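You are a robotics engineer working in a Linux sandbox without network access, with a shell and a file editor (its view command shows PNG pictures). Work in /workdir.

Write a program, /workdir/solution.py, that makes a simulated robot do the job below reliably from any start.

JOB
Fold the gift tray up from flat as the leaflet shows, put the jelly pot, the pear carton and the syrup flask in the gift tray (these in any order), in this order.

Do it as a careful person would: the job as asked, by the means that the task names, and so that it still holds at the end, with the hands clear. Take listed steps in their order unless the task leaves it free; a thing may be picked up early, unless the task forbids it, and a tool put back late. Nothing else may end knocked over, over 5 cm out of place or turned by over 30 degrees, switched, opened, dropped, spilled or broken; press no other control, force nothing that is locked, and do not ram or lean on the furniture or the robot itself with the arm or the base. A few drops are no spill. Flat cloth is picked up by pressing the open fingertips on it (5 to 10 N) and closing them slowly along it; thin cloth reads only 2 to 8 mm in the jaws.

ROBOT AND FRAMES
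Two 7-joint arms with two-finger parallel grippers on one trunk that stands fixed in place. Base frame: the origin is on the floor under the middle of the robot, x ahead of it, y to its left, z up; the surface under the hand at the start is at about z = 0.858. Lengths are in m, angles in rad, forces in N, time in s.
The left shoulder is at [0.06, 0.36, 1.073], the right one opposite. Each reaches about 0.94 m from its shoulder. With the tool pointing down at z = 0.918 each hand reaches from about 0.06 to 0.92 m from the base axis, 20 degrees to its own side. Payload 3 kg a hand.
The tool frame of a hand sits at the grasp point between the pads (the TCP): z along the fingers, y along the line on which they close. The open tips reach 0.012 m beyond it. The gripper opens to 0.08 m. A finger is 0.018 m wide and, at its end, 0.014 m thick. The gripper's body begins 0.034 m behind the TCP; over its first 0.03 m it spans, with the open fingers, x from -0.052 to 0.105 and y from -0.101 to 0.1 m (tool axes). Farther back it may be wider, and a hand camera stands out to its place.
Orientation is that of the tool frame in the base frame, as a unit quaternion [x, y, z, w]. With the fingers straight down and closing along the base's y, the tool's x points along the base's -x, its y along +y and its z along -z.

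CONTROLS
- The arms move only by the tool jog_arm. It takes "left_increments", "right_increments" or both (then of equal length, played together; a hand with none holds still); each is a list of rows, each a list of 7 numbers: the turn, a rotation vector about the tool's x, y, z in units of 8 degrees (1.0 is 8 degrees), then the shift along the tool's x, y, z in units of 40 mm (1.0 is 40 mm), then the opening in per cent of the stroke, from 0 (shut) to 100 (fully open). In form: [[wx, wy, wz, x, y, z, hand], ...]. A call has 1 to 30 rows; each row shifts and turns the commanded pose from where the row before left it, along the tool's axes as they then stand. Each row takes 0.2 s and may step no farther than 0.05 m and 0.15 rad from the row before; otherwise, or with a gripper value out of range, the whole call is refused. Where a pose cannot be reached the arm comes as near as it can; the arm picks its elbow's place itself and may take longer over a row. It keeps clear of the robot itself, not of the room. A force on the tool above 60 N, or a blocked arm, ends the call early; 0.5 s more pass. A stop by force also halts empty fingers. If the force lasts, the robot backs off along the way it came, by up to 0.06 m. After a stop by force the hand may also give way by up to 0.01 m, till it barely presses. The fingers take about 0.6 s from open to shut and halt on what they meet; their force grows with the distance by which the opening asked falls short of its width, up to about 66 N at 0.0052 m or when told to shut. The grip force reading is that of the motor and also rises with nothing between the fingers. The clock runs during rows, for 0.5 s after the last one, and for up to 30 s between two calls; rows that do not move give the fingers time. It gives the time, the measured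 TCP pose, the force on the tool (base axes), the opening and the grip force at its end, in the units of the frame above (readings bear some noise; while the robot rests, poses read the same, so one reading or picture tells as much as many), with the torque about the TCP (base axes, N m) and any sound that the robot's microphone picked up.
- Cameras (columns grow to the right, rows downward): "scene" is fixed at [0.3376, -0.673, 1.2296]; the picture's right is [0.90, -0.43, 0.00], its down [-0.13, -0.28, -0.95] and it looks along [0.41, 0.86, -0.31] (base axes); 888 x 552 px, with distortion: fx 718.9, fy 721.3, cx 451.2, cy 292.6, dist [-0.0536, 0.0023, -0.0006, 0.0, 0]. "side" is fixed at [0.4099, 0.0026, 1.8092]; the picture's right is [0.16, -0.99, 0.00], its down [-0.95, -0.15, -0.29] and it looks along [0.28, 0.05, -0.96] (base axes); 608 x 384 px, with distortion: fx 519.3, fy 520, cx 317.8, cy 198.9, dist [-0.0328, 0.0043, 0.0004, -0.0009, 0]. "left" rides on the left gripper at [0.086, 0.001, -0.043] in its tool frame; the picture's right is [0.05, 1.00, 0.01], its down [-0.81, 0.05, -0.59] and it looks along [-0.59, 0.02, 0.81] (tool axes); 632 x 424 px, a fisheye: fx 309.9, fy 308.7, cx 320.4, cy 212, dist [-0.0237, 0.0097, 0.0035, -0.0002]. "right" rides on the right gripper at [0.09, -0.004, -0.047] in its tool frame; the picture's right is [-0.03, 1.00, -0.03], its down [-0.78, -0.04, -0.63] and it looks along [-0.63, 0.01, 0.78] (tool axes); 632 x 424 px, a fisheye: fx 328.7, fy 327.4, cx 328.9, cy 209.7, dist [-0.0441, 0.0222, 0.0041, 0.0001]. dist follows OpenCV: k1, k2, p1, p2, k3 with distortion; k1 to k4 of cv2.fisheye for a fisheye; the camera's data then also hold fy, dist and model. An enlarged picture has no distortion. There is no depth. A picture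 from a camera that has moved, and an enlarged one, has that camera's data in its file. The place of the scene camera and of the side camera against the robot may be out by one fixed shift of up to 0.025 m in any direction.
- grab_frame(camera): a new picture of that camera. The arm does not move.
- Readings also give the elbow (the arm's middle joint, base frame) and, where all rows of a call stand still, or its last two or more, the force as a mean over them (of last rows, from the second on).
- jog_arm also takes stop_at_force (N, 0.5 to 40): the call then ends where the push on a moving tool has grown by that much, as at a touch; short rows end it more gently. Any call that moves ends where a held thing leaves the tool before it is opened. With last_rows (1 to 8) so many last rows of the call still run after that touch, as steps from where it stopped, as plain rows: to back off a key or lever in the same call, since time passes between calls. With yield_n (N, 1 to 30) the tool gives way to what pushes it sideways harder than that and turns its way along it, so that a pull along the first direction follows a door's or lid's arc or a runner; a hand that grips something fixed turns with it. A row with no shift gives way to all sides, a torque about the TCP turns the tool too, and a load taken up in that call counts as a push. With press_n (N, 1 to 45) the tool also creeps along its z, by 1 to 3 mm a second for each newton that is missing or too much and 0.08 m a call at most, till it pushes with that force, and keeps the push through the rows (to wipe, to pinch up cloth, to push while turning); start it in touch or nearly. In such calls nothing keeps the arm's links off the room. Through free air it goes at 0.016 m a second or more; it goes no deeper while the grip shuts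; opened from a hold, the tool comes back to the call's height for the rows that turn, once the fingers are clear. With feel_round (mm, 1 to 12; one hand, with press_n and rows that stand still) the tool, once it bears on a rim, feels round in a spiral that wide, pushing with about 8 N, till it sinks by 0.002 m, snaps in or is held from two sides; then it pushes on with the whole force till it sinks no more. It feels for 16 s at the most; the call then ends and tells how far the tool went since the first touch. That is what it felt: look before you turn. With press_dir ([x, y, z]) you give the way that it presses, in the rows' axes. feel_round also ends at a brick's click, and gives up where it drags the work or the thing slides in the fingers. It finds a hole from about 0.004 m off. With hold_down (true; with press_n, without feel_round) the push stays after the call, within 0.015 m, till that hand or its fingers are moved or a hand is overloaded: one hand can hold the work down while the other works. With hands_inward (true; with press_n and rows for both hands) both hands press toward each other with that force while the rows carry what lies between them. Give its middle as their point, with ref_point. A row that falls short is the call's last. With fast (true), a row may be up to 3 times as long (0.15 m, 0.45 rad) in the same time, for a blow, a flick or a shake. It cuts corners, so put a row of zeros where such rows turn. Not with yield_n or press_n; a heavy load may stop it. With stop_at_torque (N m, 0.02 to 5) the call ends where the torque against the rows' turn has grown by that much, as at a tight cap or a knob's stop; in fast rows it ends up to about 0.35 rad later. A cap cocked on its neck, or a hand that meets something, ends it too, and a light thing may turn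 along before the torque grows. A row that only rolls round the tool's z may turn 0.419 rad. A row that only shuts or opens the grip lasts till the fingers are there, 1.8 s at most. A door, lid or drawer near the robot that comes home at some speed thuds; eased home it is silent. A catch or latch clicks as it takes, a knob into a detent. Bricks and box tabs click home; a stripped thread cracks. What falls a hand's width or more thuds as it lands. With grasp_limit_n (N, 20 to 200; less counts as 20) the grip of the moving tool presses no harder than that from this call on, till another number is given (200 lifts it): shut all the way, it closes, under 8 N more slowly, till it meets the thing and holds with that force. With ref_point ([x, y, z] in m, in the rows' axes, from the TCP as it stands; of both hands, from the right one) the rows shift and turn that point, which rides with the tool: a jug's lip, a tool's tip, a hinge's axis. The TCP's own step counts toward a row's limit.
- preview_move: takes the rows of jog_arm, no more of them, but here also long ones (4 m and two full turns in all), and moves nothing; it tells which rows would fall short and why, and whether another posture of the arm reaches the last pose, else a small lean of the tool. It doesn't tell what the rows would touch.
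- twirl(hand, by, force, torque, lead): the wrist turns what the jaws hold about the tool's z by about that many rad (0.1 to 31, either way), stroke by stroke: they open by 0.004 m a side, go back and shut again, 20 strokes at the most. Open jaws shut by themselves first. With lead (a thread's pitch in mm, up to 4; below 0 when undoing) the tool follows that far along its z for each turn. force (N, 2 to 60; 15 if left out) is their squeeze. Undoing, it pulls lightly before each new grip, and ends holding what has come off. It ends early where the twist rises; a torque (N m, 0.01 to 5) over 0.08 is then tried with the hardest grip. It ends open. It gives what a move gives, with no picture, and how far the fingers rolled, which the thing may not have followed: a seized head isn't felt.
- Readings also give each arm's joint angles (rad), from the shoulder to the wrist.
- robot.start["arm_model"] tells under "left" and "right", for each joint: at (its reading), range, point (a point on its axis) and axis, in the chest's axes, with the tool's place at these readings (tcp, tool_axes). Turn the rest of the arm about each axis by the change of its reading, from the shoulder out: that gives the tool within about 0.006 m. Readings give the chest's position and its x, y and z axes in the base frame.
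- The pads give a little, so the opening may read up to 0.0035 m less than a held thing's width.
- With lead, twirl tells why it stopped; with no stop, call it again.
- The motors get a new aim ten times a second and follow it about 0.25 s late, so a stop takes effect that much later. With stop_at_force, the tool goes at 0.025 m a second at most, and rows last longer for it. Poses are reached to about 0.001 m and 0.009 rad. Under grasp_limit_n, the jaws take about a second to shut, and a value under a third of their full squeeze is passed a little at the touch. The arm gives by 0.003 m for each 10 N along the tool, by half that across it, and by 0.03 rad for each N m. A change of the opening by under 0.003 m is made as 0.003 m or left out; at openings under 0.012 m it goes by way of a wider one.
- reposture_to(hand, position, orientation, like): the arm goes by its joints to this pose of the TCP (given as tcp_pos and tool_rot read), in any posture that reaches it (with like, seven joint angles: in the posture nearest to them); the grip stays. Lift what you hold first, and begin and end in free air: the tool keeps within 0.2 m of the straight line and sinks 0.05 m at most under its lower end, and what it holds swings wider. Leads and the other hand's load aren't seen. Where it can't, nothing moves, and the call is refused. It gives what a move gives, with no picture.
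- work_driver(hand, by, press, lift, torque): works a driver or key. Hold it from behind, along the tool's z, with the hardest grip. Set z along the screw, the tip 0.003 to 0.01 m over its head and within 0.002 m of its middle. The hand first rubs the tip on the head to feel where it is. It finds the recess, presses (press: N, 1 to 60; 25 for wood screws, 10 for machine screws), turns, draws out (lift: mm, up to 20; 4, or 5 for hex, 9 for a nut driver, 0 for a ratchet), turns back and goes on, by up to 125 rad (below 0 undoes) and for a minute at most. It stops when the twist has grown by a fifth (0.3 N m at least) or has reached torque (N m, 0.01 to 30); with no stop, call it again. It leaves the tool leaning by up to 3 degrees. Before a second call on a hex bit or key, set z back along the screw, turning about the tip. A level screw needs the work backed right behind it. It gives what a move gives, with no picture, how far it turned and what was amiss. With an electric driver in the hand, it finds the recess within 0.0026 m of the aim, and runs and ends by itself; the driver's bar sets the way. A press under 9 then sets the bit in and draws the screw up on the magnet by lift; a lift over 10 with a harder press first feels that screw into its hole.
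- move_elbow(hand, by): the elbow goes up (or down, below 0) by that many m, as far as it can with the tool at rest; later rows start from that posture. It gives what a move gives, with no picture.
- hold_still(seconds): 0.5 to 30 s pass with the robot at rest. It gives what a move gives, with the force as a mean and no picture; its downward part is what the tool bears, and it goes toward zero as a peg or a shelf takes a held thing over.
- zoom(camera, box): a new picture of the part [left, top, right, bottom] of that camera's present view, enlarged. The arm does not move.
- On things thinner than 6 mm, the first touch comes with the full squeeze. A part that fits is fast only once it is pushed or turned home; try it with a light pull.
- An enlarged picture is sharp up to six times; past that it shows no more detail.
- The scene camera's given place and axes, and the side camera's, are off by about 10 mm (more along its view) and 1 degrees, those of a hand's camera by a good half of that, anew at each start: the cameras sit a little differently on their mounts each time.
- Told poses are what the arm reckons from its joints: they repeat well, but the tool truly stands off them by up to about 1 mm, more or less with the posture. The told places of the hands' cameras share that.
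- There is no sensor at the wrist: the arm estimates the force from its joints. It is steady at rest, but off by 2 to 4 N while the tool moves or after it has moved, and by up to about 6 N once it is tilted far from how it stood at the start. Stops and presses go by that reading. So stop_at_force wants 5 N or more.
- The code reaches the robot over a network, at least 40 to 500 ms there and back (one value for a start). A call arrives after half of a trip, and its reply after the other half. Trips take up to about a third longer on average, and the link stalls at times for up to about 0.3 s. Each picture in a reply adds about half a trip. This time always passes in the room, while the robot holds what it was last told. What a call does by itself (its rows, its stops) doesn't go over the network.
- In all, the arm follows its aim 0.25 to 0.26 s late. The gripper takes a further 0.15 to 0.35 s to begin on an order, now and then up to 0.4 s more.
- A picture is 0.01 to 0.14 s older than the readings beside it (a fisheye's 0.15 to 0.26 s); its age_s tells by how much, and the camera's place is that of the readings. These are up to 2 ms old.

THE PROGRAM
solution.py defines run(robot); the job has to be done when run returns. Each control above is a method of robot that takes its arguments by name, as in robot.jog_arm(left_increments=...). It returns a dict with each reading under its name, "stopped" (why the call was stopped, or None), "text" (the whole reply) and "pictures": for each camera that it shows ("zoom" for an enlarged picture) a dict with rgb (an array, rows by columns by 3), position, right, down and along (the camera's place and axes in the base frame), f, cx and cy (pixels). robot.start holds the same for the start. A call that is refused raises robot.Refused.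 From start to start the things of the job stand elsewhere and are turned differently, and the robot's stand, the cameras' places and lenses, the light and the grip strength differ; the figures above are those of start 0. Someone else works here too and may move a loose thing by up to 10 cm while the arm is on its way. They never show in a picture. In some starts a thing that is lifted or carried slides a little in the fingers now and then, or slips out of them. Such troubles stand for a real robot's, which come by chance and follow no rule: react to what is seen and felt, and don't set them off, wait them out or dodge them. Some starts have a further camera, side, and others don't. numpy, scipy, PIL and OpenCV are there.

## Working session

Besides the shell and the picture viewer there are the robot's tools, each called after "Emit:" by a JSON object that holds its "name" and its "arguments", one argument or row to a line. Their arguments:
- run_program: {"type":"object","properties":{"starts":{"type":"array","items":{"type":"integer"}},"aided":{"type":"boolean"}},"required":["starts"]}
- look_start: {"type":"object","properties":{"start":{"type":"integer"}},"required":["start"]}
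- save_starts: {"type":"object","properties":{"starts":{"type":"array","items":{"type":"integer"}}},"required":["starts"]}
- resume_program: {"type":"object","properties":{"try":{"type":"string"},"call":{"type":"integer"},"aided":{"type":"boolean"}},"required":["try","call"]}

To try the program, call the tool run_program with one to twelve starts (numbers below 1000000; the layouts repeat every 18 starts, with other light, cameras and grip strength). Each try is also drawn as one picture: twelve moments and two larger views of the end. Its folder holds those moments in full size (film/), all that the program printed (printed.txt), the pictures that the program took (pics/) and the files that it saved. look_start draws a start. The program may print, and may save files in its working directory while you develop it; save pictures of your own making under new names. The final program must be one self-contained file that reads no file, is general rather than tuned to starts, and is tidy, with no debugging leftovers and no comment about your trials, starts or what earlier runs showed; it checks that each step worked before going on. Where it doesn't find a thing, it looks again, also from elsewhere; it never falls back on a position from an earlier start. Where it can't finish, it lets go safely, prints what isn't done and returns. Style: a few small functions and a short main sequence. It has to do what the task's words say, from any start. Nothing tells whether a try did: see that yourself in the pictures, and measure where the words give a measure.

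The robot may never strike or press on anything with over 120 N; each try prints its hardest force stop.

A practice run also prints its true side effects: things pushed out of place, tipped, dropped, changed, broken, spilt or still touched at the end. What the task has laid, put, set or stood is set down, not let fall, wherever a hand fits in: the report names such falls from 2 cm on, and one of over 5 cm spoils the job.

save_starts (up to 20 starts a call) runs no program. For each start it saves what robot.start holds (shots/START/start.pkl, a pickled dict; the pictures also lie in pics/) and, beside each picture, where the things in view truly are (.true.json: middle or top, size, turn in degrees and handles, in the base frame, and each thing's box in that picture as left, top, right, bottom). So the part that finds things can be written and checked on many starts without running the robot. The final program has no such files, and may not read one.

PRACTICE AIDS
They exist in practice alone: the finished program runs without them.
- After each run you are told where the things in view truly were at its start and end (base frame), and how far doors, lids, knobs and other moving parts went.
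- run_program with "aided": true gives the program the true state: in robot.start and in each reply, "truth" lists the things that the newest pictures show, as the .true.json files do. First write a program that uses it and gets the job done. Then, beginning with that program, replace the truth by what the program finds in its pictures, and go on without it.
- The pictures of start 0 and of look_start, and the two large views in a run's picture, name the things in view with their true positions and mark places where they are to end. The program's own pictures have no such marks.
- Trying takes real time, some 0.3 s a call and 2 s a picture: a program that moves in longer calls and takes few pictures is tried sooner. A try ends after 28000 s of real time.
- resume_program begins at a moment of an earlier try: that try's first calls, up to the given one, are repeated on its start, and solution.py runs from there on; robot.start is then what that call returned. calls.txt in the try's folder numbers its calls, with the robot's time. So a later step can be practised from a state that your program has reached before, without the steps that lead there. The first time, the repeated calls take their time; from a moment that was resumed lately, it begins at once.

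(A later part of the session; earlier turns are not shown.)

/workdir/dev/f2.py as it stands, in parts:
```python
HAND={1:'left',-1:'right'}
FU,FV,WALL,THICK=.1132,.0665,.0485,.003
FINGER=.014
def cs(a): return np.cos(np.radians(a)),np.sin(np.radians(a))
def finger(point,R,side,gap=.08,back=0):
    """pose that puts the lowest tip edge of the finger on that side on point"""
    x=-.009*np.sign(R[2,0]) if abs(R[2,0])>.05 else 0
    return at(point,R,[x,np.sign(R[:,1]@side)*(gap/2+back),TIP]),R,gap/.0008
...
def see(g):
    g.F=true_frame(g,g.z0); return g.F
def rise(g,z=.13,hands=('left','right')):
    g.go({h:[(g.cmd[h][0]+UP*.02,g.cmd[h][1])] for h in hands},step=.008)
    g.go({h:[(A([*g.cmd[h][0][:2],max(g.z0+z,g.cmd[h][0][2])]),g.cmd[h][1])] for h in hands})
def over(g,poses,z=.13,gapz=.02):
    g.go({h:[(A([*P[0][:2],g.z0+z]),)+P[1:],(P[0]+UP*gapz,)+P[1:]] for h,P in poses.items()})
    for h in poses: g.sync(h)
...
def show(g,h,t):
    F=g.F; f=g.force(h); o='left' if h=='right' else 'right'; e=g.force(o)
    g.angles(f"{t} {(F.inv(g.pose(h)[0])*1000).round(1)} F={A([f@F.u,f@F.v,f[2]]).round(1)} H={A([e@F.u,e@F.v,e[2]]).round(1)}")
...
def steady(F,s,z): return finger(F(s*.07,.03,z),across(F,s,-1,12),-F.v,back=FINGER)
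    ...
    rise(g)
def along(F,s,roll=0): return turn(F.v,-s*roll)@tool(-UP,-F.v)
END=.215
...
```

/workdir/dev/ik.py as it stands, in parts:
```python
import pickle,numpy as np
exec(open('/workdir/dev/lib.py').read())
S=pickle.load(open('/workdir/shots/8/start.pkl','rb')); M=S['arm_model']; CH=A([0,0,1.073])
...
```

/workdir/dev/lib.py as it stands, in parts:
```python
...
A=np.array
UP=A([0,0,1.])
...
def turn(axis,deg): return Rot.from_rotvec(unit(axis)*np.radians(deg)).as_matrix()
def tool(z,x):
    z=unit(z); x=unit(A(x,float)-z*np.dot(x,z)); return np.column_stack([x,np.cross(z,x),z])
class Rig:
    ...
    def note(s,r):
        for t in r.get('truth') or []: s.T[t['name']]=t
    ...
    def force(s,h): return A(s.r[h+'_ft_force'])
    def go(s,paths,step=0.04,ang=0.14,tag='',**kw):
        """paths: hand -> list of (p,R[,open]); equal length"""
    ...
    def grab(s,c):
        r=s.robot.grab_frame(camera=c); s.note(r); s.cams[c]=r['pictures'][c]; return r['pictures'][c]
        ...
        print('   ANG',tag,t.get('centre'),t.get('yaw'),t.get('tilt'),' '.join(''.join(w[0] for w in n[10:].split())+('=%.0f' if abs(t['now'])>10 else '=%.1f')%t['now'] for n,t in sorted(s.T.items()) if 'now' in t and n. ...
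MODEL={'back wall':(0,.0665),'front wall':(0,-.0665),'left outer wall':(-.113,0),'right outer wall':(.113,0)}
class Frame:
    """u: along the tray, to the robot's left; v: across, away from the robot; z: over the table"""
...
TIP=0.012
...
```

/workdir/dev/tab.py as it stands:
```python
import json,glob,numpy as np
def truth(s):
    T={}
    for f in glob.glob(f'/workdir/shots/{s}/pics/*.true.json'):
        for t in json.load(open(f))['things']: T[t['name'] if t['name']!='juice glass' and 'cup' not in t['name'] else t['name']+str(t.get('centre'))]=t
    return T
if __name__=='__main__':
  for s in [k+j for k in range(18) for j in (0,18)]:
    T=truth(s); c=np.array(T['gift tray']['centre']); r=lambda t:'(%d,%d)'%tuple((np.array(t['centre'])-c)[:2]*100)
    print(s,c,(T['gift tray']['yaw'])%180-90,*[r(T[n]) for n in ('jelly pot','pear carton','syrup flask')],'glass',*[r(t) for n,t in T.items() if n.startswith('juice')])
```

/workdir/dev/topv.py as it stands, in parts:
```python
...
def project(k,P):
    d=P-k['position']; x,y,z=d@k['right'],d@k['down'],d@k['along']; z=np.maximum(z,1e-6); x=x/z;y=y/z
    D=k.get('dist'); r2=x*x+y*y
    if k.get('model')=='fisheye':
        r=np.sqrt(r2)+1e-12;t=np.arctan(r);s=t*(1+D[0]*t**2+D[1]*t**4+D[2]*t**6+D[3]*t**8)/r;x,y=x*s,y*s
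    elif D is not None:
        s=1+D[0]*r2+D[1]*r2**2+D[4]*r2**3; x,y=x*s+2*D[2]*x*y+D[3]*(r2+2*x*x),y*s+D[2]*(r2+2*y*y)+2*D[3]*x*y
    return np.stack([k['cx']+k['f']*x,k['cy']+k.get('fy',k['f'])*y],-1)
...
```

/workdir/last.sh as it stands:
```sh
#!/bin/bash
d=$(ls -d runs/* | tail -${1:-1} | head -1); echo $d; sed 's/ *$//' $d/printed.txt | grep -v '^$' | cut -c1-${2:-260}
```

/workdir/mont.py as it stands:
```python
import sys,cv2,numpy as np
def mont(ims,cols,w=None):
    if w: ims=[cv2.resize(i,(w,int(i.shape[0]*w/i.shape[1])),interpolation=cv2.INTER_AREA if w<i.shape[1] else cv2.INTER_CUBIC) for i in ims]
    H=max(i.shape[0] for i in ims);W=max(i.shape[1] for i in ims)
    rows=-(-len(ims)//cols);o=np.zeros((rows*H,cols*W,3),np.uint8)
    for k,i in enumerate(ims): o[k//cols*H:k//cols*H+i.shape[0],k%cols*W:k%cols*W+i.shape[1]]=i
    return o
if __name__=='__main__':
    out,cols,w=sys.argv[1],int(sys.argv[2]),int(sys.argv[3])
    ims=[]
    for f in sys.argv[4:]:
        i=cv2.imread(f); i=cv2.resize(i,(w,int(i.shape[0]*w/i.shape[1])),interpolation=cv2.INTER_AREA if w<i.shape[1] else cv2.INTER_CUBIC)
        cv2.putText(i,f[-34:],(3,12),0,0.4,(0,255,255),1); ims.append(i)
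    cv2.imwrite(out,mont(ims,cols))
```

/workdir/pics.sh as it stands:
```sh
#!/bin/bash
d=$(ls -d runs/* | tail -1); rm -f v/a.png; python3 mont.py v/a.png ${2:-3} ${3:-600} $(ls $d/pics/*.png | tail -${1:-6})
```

```bash
cd /workdir && python3 - <<'EOF'
import json,sys,numpy as np,cv2
sys.path.insert(0,'dev'); sys.path.insert(0,'.')
from tab import truth
from topv import project
T=truth(2)
for n,t in T.items():
    if n.startswith('gift') and ('right' in n or 'front wall' in n or n in('gift tray','gift tray inside')): print({k:v for k,v in t.items() if k not in('box',)})
def cam(f):
    k=json.load(open(f+'.json')); k={a:(np.array(b) if isinstance(b,list) else b) for a,b in k.items()}; k['rgb']=cv2.imread(f+'.png'); return k
k=cam('runs/038_start8/pics/078_left'); print({a:b for a,b in k.items() if a!='rgb'})
exec(open('dev/lib.py').read())
F=Frame((.533,.183),turn(UP,1)@A([0,1,0]),.8646)
U,V=np.meshgrid(np.arange(.08,.23,.00015),np.arange(-.075,.075,.00015))
P=F.c+U[...,None]*F.u+V[...,None]*F.v+UP*.003
uv=project(k,P).astype(np.float32); im=cv2.remap(k['rgb'],uv[...,0],uv[...,1],cv2.INTER_CUBIC)
for u in range(80,230,10): cv2.putText(im,str(u),(int((u-80)/.15),30),0,.5,(255,255,255)); cv2.line(im,(int((u-80)/.15),470),(int((u-80)/.15),530),(255,255,255)); cv2.line(im,(int((u-80)/.15),0),(int((u-80)/.15),20),(255,255,255))
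cv2.imwrite('v/a.png',im)
EOF
```

```text
{'name': 'gift tray', 'centre': [0.557, 0.203, 0.857], 'size': [0.226, 0.133, 0.003], 'yaw': 92.0, 'tilt': 0, 'foot_top_z': [0.855, 0.858]}
{'name': 'gift tray inside', 'top': [0.553, 0.203, 0.858], 'size': [0.182, 0.106], 'yaw': 92.0}
{'name': 'gift tray right board', 'centre': [0.575, -0.169, 0.861], 'size': [0.117, 0.263, 0.012], 'yaw': -91.0, 'tilt': 0, 'foot_top_z': [0.855, 0.867]}
{'name': 'gift tray right back ear', 'centre': [0.464, 0.339, 0.857], 'handles': [[0.467, 0.365, 0.857]], 'moves': 'turns', 'axis': [1.0, 0.03, 0.0], 'pivot': [0.463, 0.31, 0.857], 'now': 0.0, 'shut_open': [90.0, 0.0]}
{'name': 'gift tray right outer wall', 'centre': [0.553, 0.34, 0.857], 'moves': 'turns', 'axis': [1.0, 0.03, 0.0], 'pivot': [0.554, 0.316, 0.857], 'now': 0.0, 'shut_open': [90.0, 0.0]}
{'name': 'gift tray right wall top', 'centre': [0.552, 0.368, 0.857], 'moves': 'turns', 'axis': [1.0, 0.03, 0.0], 'pivot': [0.552, 0.364, 0.857], 'now': 0.0, 'shut_open': [90.0, 0.0]}
{'name': 'gift tray right inner wall', 'centre': [0.551, 0.395, 0.857], 'handles': [[0.551, 0.41, 0.857]], 'moves': 'turns', 'axis': [1.0, 0.03, 0.0], 'pivot': [0.552, 0.371, 0.857], 'now': 0.0, 'shut_open': [90.0, 0.0]}
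{'position': array([0.533 , 0.4235, 1.059 ]), 'right': array([ 0.9963,  0.0744, -0.0416]), 'down': array([ 0.085 , -0.833 ,  0.5468]), 'along': array([ 0.0061, -0.5483, -0.8363]), 'f': 321.3, 'cx': 317.5, 'cy': 211.0, 'fy': 320.1, 'dist': array([-0.0495,  0.0125,  0.0031, -0.0014]), 'model': 'fisheye', 'age_s': 0.203}
```

View /workdir/v/a.png

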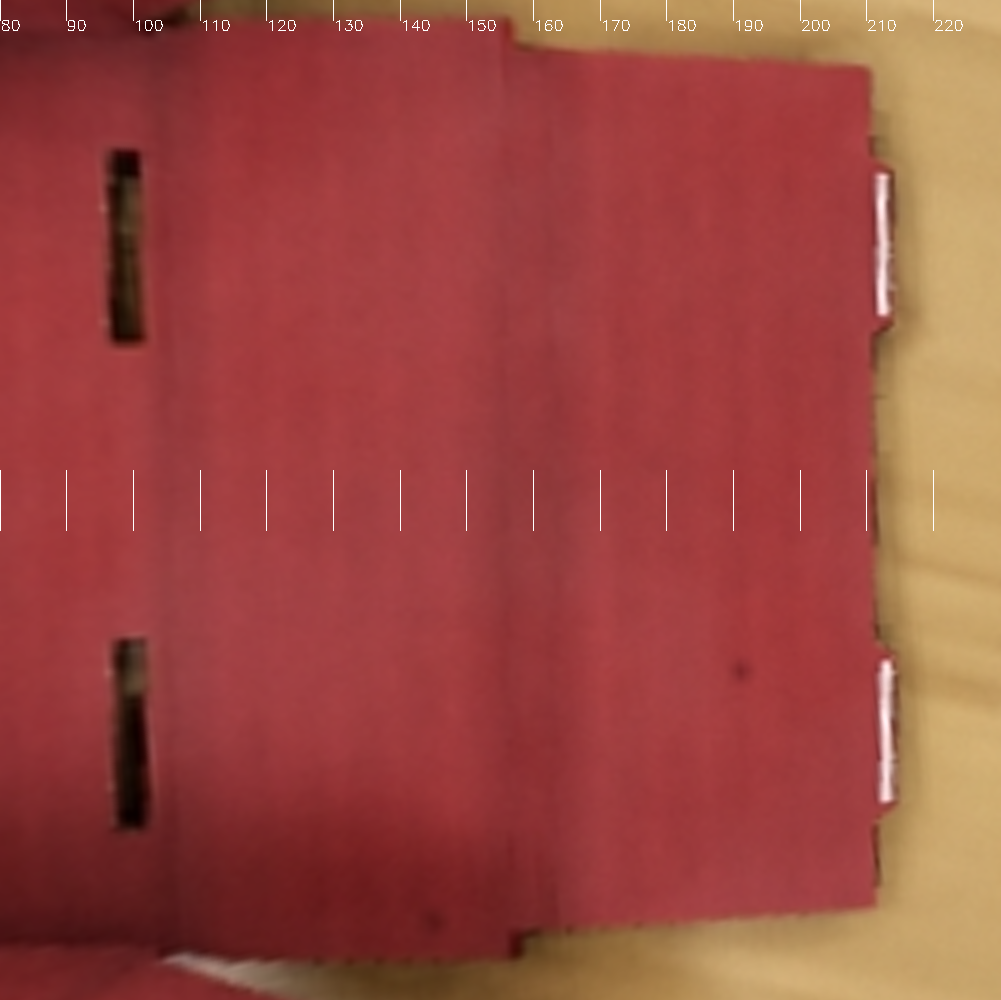

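```bash
cd /workdir && cat > dev/m.py <<'EOF'
def main(g,robot):
    g.note(robot.hold_still(seconds=0.5)); g.quiet=True; g.z0=.8646; g.rest={}
    F=see(g); s=1; W='left'
    def P(u,z,gap): return F(s*u,0,z+TIP),turn(F.u,4)@along(F,s),gap/.0008
    for u,z,gap in ((.110,.012,0),(.110,.007,0),(.110,.001,0),(.110,-.003,0),(.110,-.007,0),(.110,-.011,0),(.110,-.015,0),(.110,-.018,0),(.110,-.018,0.012),(.110,.007,0.012),(.110,.007,.06)):
        g.go({W:[P(u,z,gap)]*3},step=.002); show(g,W,(z,gap)); print(g.r[W+'_finger_gap'],g.r[W+'_grasp_force'],g.r[W+'_wrist_torque'])
    rise(g); show(g,W,'free')
    g.grab('scene'); g.grab('left'); g.grab('right')
EOF
cat dev/lib.py dev/f2.py dev/m.py > solution.py
```

```text
(no output)
```

Emit:
{"name": "resume_program", "arguments": {
  "try": "040_start8",
  "call": 115,
  "aided": true
}}

```text
start 8: the program ran to its end; ended at 259 s after 17 calls; force stops 0; side effects: none; picture: runs/043_start8/film.png
truly, at the start (base frame, m): gift tray middle [0.597, 0.071, 0.866], turned 116.0 degrees; jelly pot middle [0.644, -0.24, 0.912], turned -103.0 degrees; gift tray inside top [0.593, 0.069, 0.867], turned 116.0 degrees; pear carton middle [0.558, -0.201, 0.921], turned 34.0 degrees; syrup flask middle [0.484, -0.155, 0.941], turned -6.0 degrees; hazelnut cup middle [0.523, -0.353, 0.902], turned -110.0 degrees; gift tray right back ear middle [0.456, 0.157, 0.866], turned to 0.0 degrees (shut 90.0, open 0.0); gift tray right outer wall middle [0.537, 0.195, 0.866], turned to 0.0 degrees (shut 90.0, open 0.0); gift tray right wall top middle [0.525, 0.219, 0.866], turned to 0.0 degrees (shut 90.0, open 0.0); gift tray back wall middle [0.515, 0.032, 0.866], turned to 0.0 degrees (shut 90.0, open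 0.0); gift tray right inner wall middle [0.513, 0.244, 0.866], turned to 0.0 degrees (shut 90.0, open 0.0); gift tray right board middle [0.562, -0.196, 0.871], turned 65.0 degrees; gift tray right front ear middle [0.617, 0.235, 0.866], turned to 0.0 degrees (shut 90.0, open 0.0); gift tray front wall middle [0.679, 0.11, 0.866], turned to 0.0 degrees (shut 90.0, open 0.0); gift tray left back ear middle [0.577, -0.093, 0.866], turned to 0.0 degrees (shut 90.0, open 0.0); gift tray left outer wall middle [0.657, -0.053, 0.866], turned to 0.0 degrees (shut 90.0, open 0.0)
truly, at the end (base frame, m): gift tray middle [0.534, 0.187, 0.866], turned 91.0 degrees; jelly pot middle [0.644, -0.24, 0.912], turned -103.0 degrees; gift tray inside top [0.53, 0.187, 0.867], turned 91.0 degrees; pear carton middle [0.558, -0.201, 0.921], turned 34.0 degrees; syrup flask middle [0.484, -0.155, 0.941], turned -6.0 degrees; gift tray right wall top middle [0.533, 0.297, 0.914], turned to 89.3 degrees (shut 90.0, open 0.0); gift tray right inner wall middle [0.533, 0.293, 0.89], turned to 89.9 degrees (shut 90.0, open 0.0); gift tray right outer wall middle [0.533, 0.3, 0.89], turned to 89.4 degrees (shut 90.0, open 0.0); gift tray right front ear middle [0.571, 0.297, 0.89], turned to 89.5 degrees (shut 90.0, open 0.0); gift tray right back ear middle [0.494, 0.296, 0.89], turned to 89.5 degrees (shut 90.0, open 0.0); gift tray left front ear middle [0.575, 0.067, 0.89], turned to 70.1 degrees (shut 90.0, open 0.0); gift tray front wall middle [0.601, 0.187, 0.89], turned to 87.7 degrees (shut 90.0, open 0.0); gift tray left outer wall middle [0.535, 0.049, 0.866], turned to 0.3 degrees (shut 90.0, open 0.0); gift tray left back ear middle [0.495, 0.067, 0.89], turned to 71.2 degrees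 (shut 90.0, open 0.0); gift tray back wall middle [0.466, 0.186, 0.89], turned to 87.7 degrees (shut 90.0, open 0.0); gift tray left wall top middle [0.535, 0.022, 0.866], turned to 0.1 degrees (shut 90.0, open 0.0)
truly, parts that move: gift tray right back ear turns from 90 (shut) to 0 (open) degrees: 0 at the start, 0 to 90 on the way, 89.5 at the end; gift tray right outer wall turns from 90 (shut) to 0 (open) degrees: 0 at the start, 0 to 90.5 on the way, 89.4 at the end; gift tray right wall top turns from 90 (shut) to 0 (open) degrees: 0 at the start, 0 to 89.3 on the way, 89.3 at the end; gift tray back wall turns from 90 (shut) to 0 (open) degrees: 0 at the start, 0 to 87.7 on the way, 87.7 at the end; gift tray right inner wall turns from 90 (shut) to 0 (open) degrees: 0 at the start, 0 to 121.1 on the way, 89.9 at the end; gift tray right front ear turns from 90 (shut) to 0 (open) degrees: 0 at the start, 0 to 90 on the way, 89.5 at the end; gift tray front wall turns from 90 (shut) to 0 (open) degrees: 0 at the start, 0 to 87.7 on the way, 87.7 at the end; gift tray left back ear turns from 90 (shut) to 0 (open) degrees: 0 at the start, 0 to 71.3 on the way, 71.2 at the end
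                                                                                                                                                                                                                                                                                                                                                                                                                                                                                                                                                                                                                                                                                                                                                                                                                                                                                                                                                                                                                                                                                                                                                                                                                                                                                                                                                                                                                                                                                                                                                                                                                                                                                                                                                                                                                                                                                                                                                                                                                                                                                                                                                                                                                                                                                                                                                                                                                                                                                                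                                                                                                  .
```

```bash
cd /workdir && ./last.sh; ./pics.sh 3 3 600
```

```text
runs/043_start8
   ANG (0.012, 0) [109.8   0.7  26.2] F=[-2.6  0.2  2.6] H=[2.5 0.9 4. ] [0.533, 0.187, 0.866] 91.0 0 bw=83 fw=83 lbe=71 lfe=70 rbe=90 rfe=90 riw=121 row=90 rwt=59
0.0089 21.1 [0.08, -0.46, -0.04]
   ANG (0.007, 0) [109.8   0.7  26.1] F=[-1.6 -5.  16.5] H=[3.  1.6 3.5] [0.533, 0.187, 0.866] 91.0 0 bw=83 fw=83 lbe=71 lfe=70 rbe=90 rfe=90 riw=120 row=90 rwt=60
0.0089 21.4 [0.06, -0.31, -0.02]
   ANG (0.001, 0) [109.8   0.8  25.9] F=[-0.6 -9.2 29.7] H=[3.3 2.1 3.2] [0.533, 0.187, 0.866] 91.0 0 bw=83 fw=83 lbe=71 lfe=70 rbe=90 rfe=90 riw=119 row=90 rwt=61
0.0089 20.8 [0.04, -0.13, -0.06]
   ANG (-0.003, 0) [109.6   1.2  24.8] F=[ -0.1 -11.   35. ] H=[3.3 2.3 3.1] [0.533, 0.187, 0.866] 91.0 0 bw=83 fw=83 lbe=71 lfe=70 rbe=90 rfe=90 riw=118 row=90 rwt=62
0.0091 20.6 [0.03, -0.19, -0.03]
   ANG (-0.007, 0) [109.7   2.1  21.7] F=[-2.1 -8.7 36. ] H=[3.2 2.1 3.1] [0.533, 0.187, 0.866] 91.0 0 bw=83 fw=83 lbe=71 lfe=70 rbe=90 rfe=90 riw=116 row=90 rwt=63
0.0091 21.2 [-0.03, -0.17, -0.02]
   ANG (-0.011, 0) [109.9   2.5  19.8] F=[ -1.4 -11.3  41.9] H=[3.2 2.5 3.1] [0.533, 0.187, 0.866] 91.0 0 bw=84 fw=84 lbe=71 lfe=70 rbe=90 rfe=90 riw=114 row=90 rwt=66
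0.0091 21.4 [0.0, -0.23, 0.01]
   ANG (-0.015, 0) [110.    2.8  19.3] F=[ -0.9 -10.9  48.5] H=[3.2 2.6 2.9] [0.533, 0.187, 0.866] 91.0 0 bw=84 fw=84 lbe=71 lfe=70 rbe=90 rfe=90 riw=110 row=90 rwt=70
0.0093 20.8 [0.19, -0.22, -0.01]
[246.7]  left n=4 p=[110.    3.4  18.1] e=[ 3.4  0.  24.1] 2.0deg F=[-13.9  -1.   52.3] gap=0.0093 gf=21.4  heard: click, click
   ANG (-0.018, 0) [110.    3.4  18.1] F=[ -0.8 -13.9  52.3] H=[3.3 2.8 2.8] [0.533, 0.187, 0.866] 91.0 0 bw=84 fw=84 lbe=71 lfe=70 rbe=90 rfe=90 riw=100 row=90 rwt=81
0.0093 21.4 [0.24, -0.47, -0.13]
   ANG (-0.018, 0.012) [110.    3.9  18.1] F=[ 0.9 -1.1  1.2] H=[0.5 0.6 4.3] [0.534, 0.187, 0.866] 91.0 0 bw=87 fw=87 lbe=71 lfe=70 rbe=90 rfe=90 riw=98 row=90 rwt=80
0.0123 0.0 [-0.11, -0.13, 0.16]
   ANG (0.007, 0.012) [110.7   0.7  19.1] F=[-0.7 -0.1 -1. ] H=[ 0.  -0.4  4. ] [0.534, 0.187, 0.866] 91.0 0 bw=88 fw=88 lbe=71 lfe=70 rbe=90 rfe=90 riw=90 row=89 rwt=89
0.0125 0.3 [-0.02, 0.02, -0.03]
   ANG (0.007, 0.06) [110.6   0.7  19.2] F=[-0.   0.1 -0.6] H=[ 0.1 -0.4  3.9] [0.534, 0.187, 0.866] 91.0 0 bw=88 fw=88 lbe=71 lfe=70 rbe=90 rfe=90 riw=90 row=89 rwt=89
0.0597 0.1 [-0.02, 0.13, -0.02]
   ANG free [111.2   0.  130.1] F=[0.9 0.9 1.3] H=[-0.1  1.  -0.6] [0.534, 0.187, 0.866] 91.0 0 bw=88 fw=88 lbe=71 lfe=70 rbe=90 rfe=90 riw=90 row=89 rwt=89
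                                                                                                                                                                                                                                                                    
```

```bash
cd /workdir && python3 - <<'EOF'
s=open('dev/f2.py').read()
i=s.index('def along(')
s=s[:i]+'''def along(F,s,roll=0,tilt=0): return turn(F.u,tilt)@turn(F.v,-s*roll)@tool(-UP,-F.v)
END=.215
def chain(a,b,c,r):
    return A([FU,.0015])+.048*A(cs(a))+.007*A(cs(a+b))+r*A(cs(a+b+c))+.0015*A(cs(a+b+c-90))
def end_up(g,s):
    F=see(g); H,W=HAND[-s],HAND[s]; L=END-FU
    def Q(u,z): return finger(F(s*u,0,z),along(F,s,6),s*F.u,.05)
    def P(a,pin,z): c,sn=cs(a); return Q(FU+L*c-pin,z+L*sn)
    over(g,{H:steady(F,-s,THICK),W:P(0,-.008,0)},.15)
    g.go({H:[steady(F,-s,THICK-.014)],W:[P(0,-.008,.0012)]},step=.004); show(g,W,'held')
    pin=.004
    g.go({W:[P(0,-.001,.0008),P(0,.001,-.001),P(0,pin,-.001),P(0,pin,0)]},step=.003); show(g,W,'in')
    g.go({W:[P(b,pin,.0012-b*.0001) for b in range(5,51,5)]},step=.006); show(g,W,50)
    for a,r in ((45,.04),(60,.035),(75,.032),(88,.032)):
        g.go({W:[Q(*chain(a,22,10,r))]},step=.008); show(g,W,a)
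    g.go({W:[Q(*chain(a,18,5,.032)) for a in (75,60,45,35)]+[Q(.2,.12)]},step=.015); show(g,W,'free')
def roll(g,s):
    F=see(g); H,W=HAND[-s],HAND[s]
    def Q(u,z): return finger(F(s*u,0,z),along(F,s),-s*F.u,0,FINGER)
    g.go({W:[Q(.19,.12)]*4+[Q(.19,.06)]},step=.015); show(g,W,'behind')
    for a,b,r in ((60,15,.02),(75,18,.016),(88,22,.013),(88,45,.013),(88,65,.013),(88,85,.013)):
        g.go({W:[Q(*chain(a,b,8,r))]},step=.006); show(g,W,(a,b))
    for z in (.046,.042,.038):
        g.go({W:[Q(.095,z)]},step=.004); show(g,W,z)
    g.grab('left')
    def J(inner,outer,z,tilt=0): return F(s*(inner+outer)/2,0,z+TIP),along(F,s,0,tilt),(outer-inner)/.0008
    g.go({W:[Q(.095,.056)]},step=.006); show(g,W,'eased')
    g.go({W:[J(.070,.118,.056)]*3},step=.004); show(g,W,'astride')
    for c in (15,30,45,60,72):
        u,z=chain(90,85,c+5,.038)
        g.go({W:[J(u,.117,z)]*3},step=.004); show(g,W,c)
    g.go({W:[J(.11,.11,.012,4)]*5},step=.004); show(g,W,'shut'); print(g.r[W+'_finger_gap'],g.r[W+'_grasp_force'])
    for z in (.005,0,-.005,-.010,-.015):
        if 'click' in g.r['text']: break
        g.go({W:[J(.11,.11,z,4)]},step=.002); show(g,W,z)
    g.go({W:[J(.11,.11,.009,4)]+[J(.08,.14,.009,4)]*5},step=.004); show(g,W,'open')
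    rise(g); show(g,W,'free')
'''
open('dev/f2.py','w').write(s)
s=open('dev/lib.py').read()
open('dev/lib.py','w').write(s)
EOF
cat > dev/m.py <<'EOF'
def main(g,robot):
    g.note(robot.hold_still(seconds=0.5)); g.quiet=True; g.z0=.8646; g.rest={}
    end_up(g,1); roll(g,1)
    g.grab('scene'); g.grab('left')
EOF
cat dev/lib.py dev/f2.py dev/m.py > solution.py
```

```text
(no output)
```

Emit:
{"name": "resume_program", "arguments": {
  "try": "038_start8",
  "call": 76,
  "aided": true
}}

```text
start 8: the program ran to its end; ended at 245 s after 39 calls; force stops 0; side effects: none; picture: runs/044_start8/film.png
truly, at the start (base frame, m): gift tray middle [0.597, 0.071, 0.866], turned 116.0 degrees; jelly pot middle [0.644, -0.24, 0.912], turned -103.0 degrees; gift tray inside top [0.593, 0.069, 0.867], turned 116.0 degrees; pear carton middle [0.558, -0.201, 0.921], turned 34.0 degrees; syrup flask middle [0.484, -0.155, 0.941], turned -6.0 degrees; hazelnut cup middle [0.523, -0.353, 0.902], turned -110.0 degrees; gift tray right back ear middle [0.456, 0.157, 0.866], turned to 0.0 degrees (shut 90.0, open 0.0); gift tray right outer wall middle [0.537, 0.195, 0.866], turned to 0.0 degrees (shut 90.0, open 0.0); gift tray right wall top middle [0.525, 0.219, 0.866], turned to 0.0 degrees (shut 90.0, open 0.0); gift tray back wall middle [0.515, 0.032, 0.866], turned to 0.0 degrees (shut 90.0, open 0.0); gift tray right inner wall middle [0.513, 0.244, 0.866], turned to 0.0 degrees (shut 90.0, open 0.0); gift tray right board middle [0.562, -0.196, 0.871], turned 65.0 degrees; gift tray right front ear middle [0.617, 0.235, 0.866], turned to 0.0 degrees (shut 90.0, open 0.0); gift tray front wall middle [0.679, 0.11, 0.866], turned to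 0.0 degrees (shut 90.0, open 0.0); gift tray left back ear middle [0.577, -0.093, 0.866], turned to 0.0 degrees (shut 90.0, open 0.0); gift tray left outer wall middle [0.657, -0.053, 0.866], turned to 0.0 degrees (shut 90.0, open 0.0)
truly, at the end (base frame, m): gift tray middle [0.534, 0.183, 0.866], turned 91.0 degrees; jelly pot middle [0.644, -0.24, 0.912], turned -103.0 degrees; gift tray inside top [0.53, 0.183, 0.867], turned 91.0 degrees; pear carton middle [0.558, -0.201, 0.921], turned 34.0 degrees; syrup flask middle [0.484, -0.155, 0.941], turned -6.0 degrees; gift tray right back ear middle [0.487, 0.302, 0.894], turned to 71.2 degrees (shut 90.0, open 0.0); gift tray right front ear middle [0.575, 0.303, 0.894], turned to 73.2 degrees (shut 90.0, open 0.0); gift tray left front ear middle [0.58, 0.065, 0.894], turned to 70.2 degrees (shut 90.0, open 0.0); gift tray front wall middle [0.605, 0.185, 0.89], turned to 79.1 degrees (shut 90.0, open 0.0); gift tray right outer wall middle [0.531, 0.321, 0.866], turned to 0.3 degrees (shut 90.0, open 0.0); gift tray right wall top middle [0.531, 0.348, 0.866], turned to -0.4 degrees (shut 90.0, open 0.0); gift tray right inner wall middle [0.53, 0.375, 0.866], turned to -0.2 degrees (shut 90.0, open 0.0); gift tray left outer wall middle [0.536, 0.046, 0.866], turned to 0.0 degrees (shut 90.0, open 0.0); gift tray left back ear middle [0.492, 0.063, 0.894], turned to 71.3 degrees (shut 90.0, open 0.0); gift tray back wall middle [0.462, 0.182, 0.89], turned to 78.1 degrees (shut 90.0, open 0.0); gift tray left wall top middle [0.537, 0.019, 0.866], turned to 0.1 degrees (shut 90.0, open 0.0)
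truly, parts that move: gift tray right back ear turns from 90 (shut) to 0 (open) degrees: 0 at the start, 0 to 71.2 on the way, 71.2 at the end; gift tray right outer wall turns from 90 (shut) to 0 (open) degrees: 0 at the start, 0 to 0.7 on the way, 0.3 at the end; gift tray right wall top turns from 90 (shut) to 0 (open) degrees: 0 at the start, -0.4 to 0.1 on the way, -0.4 at the end; gift tray back wall turns from 90 (shut) to 0 (open) degrees: 0 at the start, 0 to 78.1 on the way, 78.1 at the end; gift tray right inner wall turns from 90 (shut) to 0 (open) degrees: 0 at the start, -0.2 to 0 on the way, -0.2 at the end; gift tray right front ear turns from 90 (shut) to 0 (open) degrees: 0 at the start, 0 to 73.2 on the way, 73.2 at the end; gift tray front wall turns from 90 (shut) to 0 (open) degrees: 0 at the start, 0 to 79.2 on the way, 79.1 at the end; gift tray left back ear turns from 90 (shut) to 0 (open) degrees: 0 at the start, 0 to 71.3 on the way, 71.3 at the end
                                                                                                                                                                                                                                                                                                                                                                                                                                                                                                                                                                                                                                                                                                                                                                                                                                                                                                                                                                                                                                                                                                                                                                                                                                                                                                                                                                                                                                                              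                                                                                                                                                                                                                                                                                                                                                                                                                                                                                                                                                                                                                                                                                                                                                                                                                                                                                                                                                                                                                                                                                                                                    .
```

```bash
cd /workdir && ./last.sh; ./pics.sh 3 3 600
```

```text
runs/044_start8
   ANG held [198.8  -0.5  16.1] F=[0.7 0.1 3.9] H=[-2.1 -0.1 21.4] [0.533, 0.183, 0.866] 91.0 0 bw=78 fw=79 lbe=71 lfe=70 rbe=71 rfe=73
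   ANG in [188.9  -0.3  15.9] F=[10.2 -1.9  5.4] H=[-1.8  0.1 21.4] [0.533, 0.183, 0.866] 91.0 0 bw=78 fw=79 lbe=71 lfe=70 rbe=71 rfe=73
   ANG 50 [150.7  -0.1  87.6] F=[0.9 0.7 0.4] H=[-1.9 -0.  21.5] [0.533, 0.183, 0.866] 91.0 0 bw=78 fw=79 lbe=71 lfe=70 rbe=71 rfe=73 row=0.7
   ANG 45 [136.8  -0.2  93.6] F=[0.9 1.3 0. ] H=[-1.6 -0.  21.7] [0.533, 0.183, 0.866] 91.0 0 bw=78 fw=79 lbe=71 lfe=70 rbe=71 rfe=73 row=0.7
   ANG 60 [114.9  -0.1  98.4] F=[ 1.2 -0.3  0.5] H=[-1.3  0.1 21.5] [0.533, 0.183, 0.866] 91.0 0 bw=78 fw=79 lbe=71 lfe=70 rbe=71 rfe=73 row=0.7
   ANG 75 [92.7  0.2 99.1] F=[ 2.3 -0.6  0.7] H=[-1.6 -0.1 21.8] [0.533, 0.183, 0.866] 91.0 0 bw=78 fw=79 lbe=71 lfe=70 rbe=71 rfe=73 row=0.7
   ANG 88 [73.8 -0.2 97.6] F=[ 1.1 -0.1  1.4] H=[-1.4  0.6 21.2] [0.533, 0.183, 0.866] 91.0 0 bw=78 fw=79 lbe=71 lfe=70 rbe=71 rfe=73 row=0.7
   ANG free [176.3  -0.  133.8] F=[-0.1  0.6  0.1] H=[-2.4 -0.5 21.9] [0.533, 0.183, 0.866] 91.0 0 bw=78 fw=79 lbe=71 lfe=70 rbe=71 rfe=73 row=0.7
   ANG behind [203.8  -0.   70.8] F=[ 0.  -0.6  0.3] H=[-1.9 -0.7 22.4] [0.533, 0.183, 0.866] 91.0 0 bw=78 fw=79 lbe=71 lfe=70 rbe=71 rfe=73 row=0.7
   ANG (60, 15) [156.5  -0.5  80.3] F=[ 1.5 -0.4  2.3] H=[-1.8 -0.3 21.6] [0.533, 0.183, 0.866] 91.0 0 bw=78 fw=79 lbe=71 lfe=70 rbe=71 rfe=73 row=0.7
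   ANG (75, 18) [137.4  -0.3  82.1] F=[ 1.  -0.8  1.5] H=[-1.9  0.1 21.3] [0.534, 0.183, 0.866] 91.0 0 bw=78 fw=79 lbe=71 lfe=70 rbe=71 rfe=73 row=0.7
   ANG (88, 22) [121.7  -0.5  79.3] F=[-0.1 -0.6  2.2] H=[-1.6 -0.1 21.5] [0.534, 0.184, 0.866] 91.0 0 bw=78 fw=79 lbe=71 lfe=70 rbe=71 rfe=73 row=0.7
   ANG (88, 45) [114.9  -0.2  75.5] F=[-0.1 -0.5  2.2] H=[-1.5 -0.2 21.8] [0.534, 0.184, 0.866] 91.0 0 bw=78 fw=79 lbe=71 lfe=70 rbe=71 rfe=73 row=0.7
   ANG (88, 65) [110.5  -0.5  69.1] F=[-0.3  0.5  2.2] H=[-1.5 -0.  21.4] [0.534, 0.184, 0.866] 91.0 0 bw=78 fw=79 lbe=71 lfe=70 rbe=71 rfe=73 row=0.7
   ANG (88, 85) [108.8   0.1  62.9] F=[-0.5 -1.   2.1] H=[-1.6 -0.5 22.1] [0.534, 0.184, 0.866] 91.0 0 bw=78 fw=79 lbe=71 lfe=70 rbe=71 rfe=73 row=0.7
   ANG 0.046 [109.   -0.5  57.2] F=[-0.1 -1.   2.2] H=[-1.6 -0.  21.4] [0.534, 0.184, 0.866] 91.0 0 bw=78 fw=79 lbe=71 lfe=70 rbe=71 rfe=73 row=0.7
   ANG 0.042 [108.7  -0.2  53.1] F=[-0.1 -0.5  1.9] H=[-1.5 -0.2 21.9] [0.534, 0.184, 0.866] 91.0 0 bw=78 fw=79 lbe=71 lfe=70 rbe=71 rfe=73 row=0.7
   ANG 0.038 [108.6  -0.1  49.3] F=[-0.3 -0.4  2.3] H=[-1.5 -0.2 21.9] [0.534, 0.184, 0.866] 91.0 0 bw=78 fw=79 lbe=71 lfe=70 rbe=71 rfe=73 row=0.7
   ANG eased [108.5  -0.2  67.6] F=[ 1.3  1.4 -1.4] H=[-1.6  0.2 21.5] [0.534, 0.184, 0.866] 91.0 0 bw=78 fw=79 lbe=71 lfe=70 rbe=71 rfe=73 row=0.7
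   ANG astride [93.7 -0.6 67.6] F=[1.6 1.1 0.7] H=[-1.5  0.1 21.5] [0.534, 0.184, 0.866] 91.0 0 bw=78 fw=79 lbe=71 lfe=70 rbe=71 rfe=73 row=0.7
   ANG 15 [92.6 -0.5 52.7] F=[-0.3 -0.   2.4] H=[-1.5  0.2 21.5] [0.534, 0.184, 0.866] 91.0 0 bw=78 fw=79 lbe=71 lfe=70 rbe=71 rfe=73 row=0.7
   ANG 30 [94.8 -0.3 43.9] F=[ 0.5 -0.4  2.2] H=[-1.4  0.2 21.5] [0.534, 0.184, 0.866] 91.0 0 bw=78 fw=79 lbe=71 lfe=70 rbe=71 rfe=73 row=0.7
   ANG 45 [97.6 -0.2 35.7] F=[-1.2 -0.7  2.5] H=[-1.3  0.3 21.6] [0.534, 0.184, 0.866] 91.0 0 bw=78 fw=79 lbe=71 lfe=70 rbe=71 rfe=73 row=0.7
   ANG 60 [101.2  -0.1  29.3] F=[-1.  -1.7  1.6] H=[-1.4  0.4 21.6] [0.534, 0.184, 0.866] 91.0 0 bw=78 fw=79 lbe=71 lfe=70 rbe=71 rfe=73 row=0.7
   ANG 72 [104.8  -0.8  25.6] F=[-0.9 -0.1  1.7] H=[-1.2  0.3 21.5] [0.534, 0.184, 0.866] 91.0 0 bw=78 fw=79 lbe=71 lfe=70 rbe=71 rfe=73 row=0.7
   ANG shut [110.   -0.1  23. ] F=[-0.4 -1.   1.6] H=[-1.2  0.3 21.6] [0.534, 0.184, 0.866] 91.0 0 bw=78 fw=79 lbe=71 lfe=70 rbe=71 rfe=73 row=0.7
0.0 16.7
   ANG 0.005 [109.7  -0.2  16.4] F=[ 0.  -0.3  2.2] H=[-1.   0.5 21.3] [0.534, 0.184, 0.866] 91.0 0 bw=78 fw=79 lbe=71 lfe=70 rbe=71 rfe=73 row=0.7
   ANG 0 [109.5  -0.6  15.5] F=[ 0.9 -3.2 13.1] H=[-0.8  0.9 21.2] [0.534, 0.184, 0.866] 91.0 0 bw=78 fw=79 lbe=71 lfe=70 rbe=71 rfe=73
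   ANG -0.005 [109.5  -0.6  15.3] F=[ 1.8 -7.7 25.3] H=[-0.6  1.5 20.8] [0.534, 0.184, 0.866] 91.0 0 bw=78 fw=79 lbe=71 lfe=70 rbe=71 rfe=73
   ANG -0.01 [109.5  -0.6  15.2] F=[  2.9 -12.7  37.3] H=[ 0.1  2.1 20.3] [0.534, 0.184, 0.866] 91.0 0 bw=78 fw=79 lbe=71 lfe=70 rbe=71 rfe=73
   ANG -0.015 [109.5  -0.6  15.1] F=[  3.8 -18.1  49.6] H=[ 0.2  2.6 20.1] [0.534, 0.184, 0.866] 91.0 0 bw=78 fw=79 lbe=71 lfe=70 rbe=71 rfe=73
   ANG open [109.6  -0.9  19.9] F=[-0.2 -0.  -0.2] H=[-1.2  0.5 21.5] [0.534, 0.184, 0.866] 91.0 0 bw=78 fw=79 lbe=71 lfe=70 rbe=71 rfe=73
   ANG free [109.5  -1.1 128.9] F=[-0.1  0.3  1. ] H=[-0.  2. -1.] [0.534, 0.183, 0.866] 91.0 0 bw=78 fw=79 lbe=71 lfe=70 rbe=71 rfe=73
                                                                                                                                                                                                                                                                    
```

```bash
cd /workdir && python3 - <<'EOF'
s=open('dev/f2.py').read()
s=s.replace("def Q(u,z): return finger(F(s*u,0,z),along(F,s,6),s*F.u,.05)","def Q(u,z,gap=.08): return finger(F(s*u,0,z),along(F,s,2.5),s*F.u,gap)")
s=s.replace('''    for a,r in ((45,.04),(60,.035),(75,.032),(88,.032)):
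        g.go({W:[Q(*chain(a,22,10,r))]},step=.008); show(g,W,a)
    g.go({W:[Q(*chain(a,18,5,.032)) for a in (75,60,45,35)]+[Q(.2,.12)]},step=.015); show(g,W,'free')''','''    if g.force(W)@F.u*s<3: raise RuntimeError('slip')
    for a,r,gap in ((45,.04,.08),(60,.035,.08),(66,.033,.06),(75,.032,.045),(88,.032,.045)):
        g.go({W:[Q(*chain(a,22,10,r),gap)]},step=.008); show(g,W,a)
    g.go({W:[Q(*chain(a,18,5,.032),gap) for a in (75,60,45,35)]+[Q(.2,.12,gap)]},step=.015); show(g,W,'free')''')
open('dev/f2.py','w').write(s)
EOF
cat dev/lib.py dev/f2.py dev/m.py > solution.py
```

```text
(no output)
```

Emit:
{"name": "resume_program", "arguments": {
  "try": "038_start8",
  "call": 76,
  "aided": true
}}

```text
start 8: the program ran to its end; ended at 194 s after 5 calls; force stops 0; side effects: gift tray is still touched; picture: runs/045_start8/film.png
truly, at the start (base frame, m): gift tray middle [0.597, 0.071, 0.866], turned 116.0 degrees; jelly pot middle [0.644, -0.24, 0.912], turned -103.0 degrees; gift tray inside top [0.593, 0.069, 0.867], turned 116.0 degrees; pear carton middle [0.558, -0.201, 0.921], turned 34.0 degrees; syrup flask middle [0.484, -0.155, 0.941], turned -6.0 degrees; hazelnut cup middle [0.523, -0.353, 0.902], turned -110.0 degrees; gift tray right back ear middle [0.456, 0.157, 0.866], turned to 0.0 degrees (shut 90.0, open 0.0); gift tray right outer wall middle [0.537, 0.195, 0.866], turned to 0.0 degrees (shut 90.0, open 0.0); gift tray right wall top middle [0.525, 0.219, 0.866], turned to 0.0 degrees (shut 90.0, open 0.0); gift tray back wall middle [0.515, 0.032, 0.866], turned to 0.0 degrees (shut 90.0, open 0.0); gift tray right inner wall middle [0.513, 0.244, 0.866], turned to 0.0 degrees (shut 90.0, open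 0.0); gift tray right board middle [0.562, -0.196, 0.871], turned 65.0 degrees; gift tray right front ear middle [0.617, 0.235, 0.866], turned to 0.0 degrees (shut 90.0, open 0.0); gift tray front wall middle [0.679, 0.11, 0.866], turned to 0.0 degrees (shut 90.0, open 0.0); gift tray left back ear middle [0.577, -0.093, 0.866], turned to 0.0 degrees (shut 90.0, open 0.0); gift tray left outer wall middle [0.657, -0.053, 0.866], turned to 0.0 degrees (shut 90.0, open 0.0)
truly, at the end (base frame, m): gift tray middle [0.534, 0.184, 0.866], turned 91.0 degrees; jelly pot middle [0.644, -0.24, 0.912], turned -103.0 degrees; gift tray inside top [0.53, 0.184, 0.867], turned 91.0 degrees; pear carton middle [0.558, -0.201, 0.921], turned 34.0 degrees; syrup flask middle [0.484, -0.155, 0.941], turned -6.0 degrees; gift tray left front ear middle [0.58, 0.065, 0.894], turned to 70.2 degrees (shut 90.0, open 0.0); gift tray front wall middle [0.605, 0.185, 0.889], turned to 77.4 degrees (shut 90.0, open 0.0); gift tray right back ear middle [0.487, 0.302, 0.894], turned to 71.2 degrees (shut 90.0, open 0.0); gift tray right front ear middle [0.576, 0.303, 0.894], turned to 73.2 degrees (shut 90.0, open 0.0); gift tray right outer wall middle [0.531, 0.321, 0.867], turned to 3.4 degrees (shut 90.0, open 0.0); gift tray right wall top middle [0.531, 0.348, 0.869], turned to 2.6 degrees (shut 90.0, open 0.0); gift tray right inner wall middle [0.53, 0.375, 0.871], turned to -1.4 degrees (shut 90.0, open 0.0); gift tray left outer wall middle [0.536, 0.046, 0.866], turned to 0.0 degrees (shut 90.0, open 0.0); gift tray left wall top middle [0.537, 0.019, 0.866], turned to 0.1 degrees (shut 90.0, open 0.0); gift tray left back ear middle [0.491, 0.064, 0.894], turned to 71.3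 degrees (shut 90.0, open 0.0); gift tray left inner wall middle [0.537, -0.008, 0.866], turned to -0.0 degrees (shut 90.0, open 0.0)
truly, parts that move: gift tray right back ear turns from 90 (shut) to 0 (open) degrees: 0 at the start, 0 to 71.9 on the way, 71.2 at the end; gift tray right outer wall turns from 90 (shut) to 0 (open) degrees: 0 at the start, 0 to 3.4 on the way, 3.4 at the end; gift tray right wall top turns from 90 (shut) to 0 (open) degrees: 0 at the start, 0 to 2.6 on the way, 2.6 at the end; gift tray back wall turns from 90 (shut) to 0 (open) degrees: 0 at the start, 0 to 78.1 on the way, 78.1 at the end; gift tray right inner wall turns from 90 (shut) to 0 (open) degrees: 0 at the start, -1.4 to 0 on the way, -1.4 at the end; gift tray right front ear turns from 90 (shut) to 0 (open) degrees: 0 at the start, 0 to 78.8 on the way, 73.2 at the end; gift tray front wall turns from 90 (shut) to 0 (open) degrees: 0 at the start, 0 to 79.9 on the way, 77.4 at the end; gift tray left back ear turns from 90 (shut) to 0 (open) degrees: 0 at the start, 0 to 71.3 on the way, 71.3 at the end
                                                                                                                                                                                                                                                                                                                                                                                                                                                                                                                                                                                                                                                                                                                                                                                                                                                                                                                                                                                                                                                                                                                                                                                                                                                                                                                            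                                                                                                                                                                                                                                                                                                                                                                                                                                                                                                                                                                                                                                                                                                                                                                                                                                                                                                                                                                                                                                                                                                                                                                                                                                                                      .
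```

```bash
cd /workdir && ./last.sh; ./pics.sh 3 3 600
```

```text
runs/045_start8
   ANG held [183.2   0.6  14.6] F=[ 1.4 -0.2  2.5] H=[-4.1 -1.2 19.8] [0.533, 0.184, 0.866] 91.0 0 bw=78 fw=79 lbe=71 lfe=70 rbe=71 rfe=73
   ANG in [174.4  -0.1  14.6] F=[13.6 -4.1  3.9] H=[-4.1 -1.  20. ] [0.534, 0.184, 0.866] 91.0 0 bw=78 fw=80 lbe=71 lfe=70 rbe=72 rfe=79
   ANG 50 [135.7   0.5  87.4] F=[0.5 0.4 0.5] H=[-3.5 -0.6 19.7] [0.534, 0.184, 0.866] 91.0 0 bw=78 fw=77 lbe=71 lfe=70 rbe=71 rfe=73 riw=-1.4 row=3.4 rwt=2.6
ERR slip
                                                                                                                                                                                                                                                                    ls: cannot access 'runs/045_start8/pics/*.png': No such file or directory
Traceback (most recent call last):
  File "/workdir/mont.py", line 14, in <module>
    cv2.imwrite(out,mont(ims,cols))
                    ~~~~^^^^^^^^^^
  File "/workdir/mont.py", line 4, in mont
    H=max(i.shape[0] for i in ims);W=max(i.shape[1] for i in ims)
ValueError: max() iterable argument is empty
```

```bash
cd /workdir && python3 - <<'EOF'
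s=open('dev/f2.py').read()
i=s.index('    pin=.004\n    g.go({W:[P(0,-.001,.0008),P(0,.001,-.001),P(0,pin,-.001),P(0,pin,0)]},step=.003); show(g,W,\'in\')\n    g.go({W:[P(b,pin')
j=s.index("    g.go({W:[Q(*chain(a,18,5,.032),gap)")
s=s[:i]+'''    pin=.004
    g.go({W:[P(0,-.001,.0008),P(0,.001,-.001),P(0,pin,-.001),P(0,pin,0)]},step=.003); show(g,W,'in')
    g.go({W:[P(b,pin,.0012) for b in range(5,26,5)]},step=.01); show(g,W,25)
    g.go({W:[P(b,pin,.0012) for b in (20,15,10)]+[P(5,-.006,0),P(0,-.006,.001)]},step=.01); show(g,W,'set')
    g.go({W:[P(0,-.001,.0008),P(0,.001,-.001),P(0,pin,-.001),P(0,pin,0)]},step=.003); show(g,W,'in')
    for a in (15,30,45):
        g.go({W:[P(b,pin+b*.0001,-.2*L*cs(b)[1]) for b in (a-10,a-5,a)]},step=.01); show(g,W,a)
    for a,r,gap in ((45,.035,.08),(60,.033,.06),(75,.032,.045),(88,.032,.045)):
        g.go({W:[Q(*chain(a,25,10,r),gap)]},step=.008); show(g,W,a)
'''+s[j:]
open('dev/f2.py','w').write(s)
EOF
cat dev/lib.py dev/f2.py dev/m.py > solution.py
```

```text
(no output)
```

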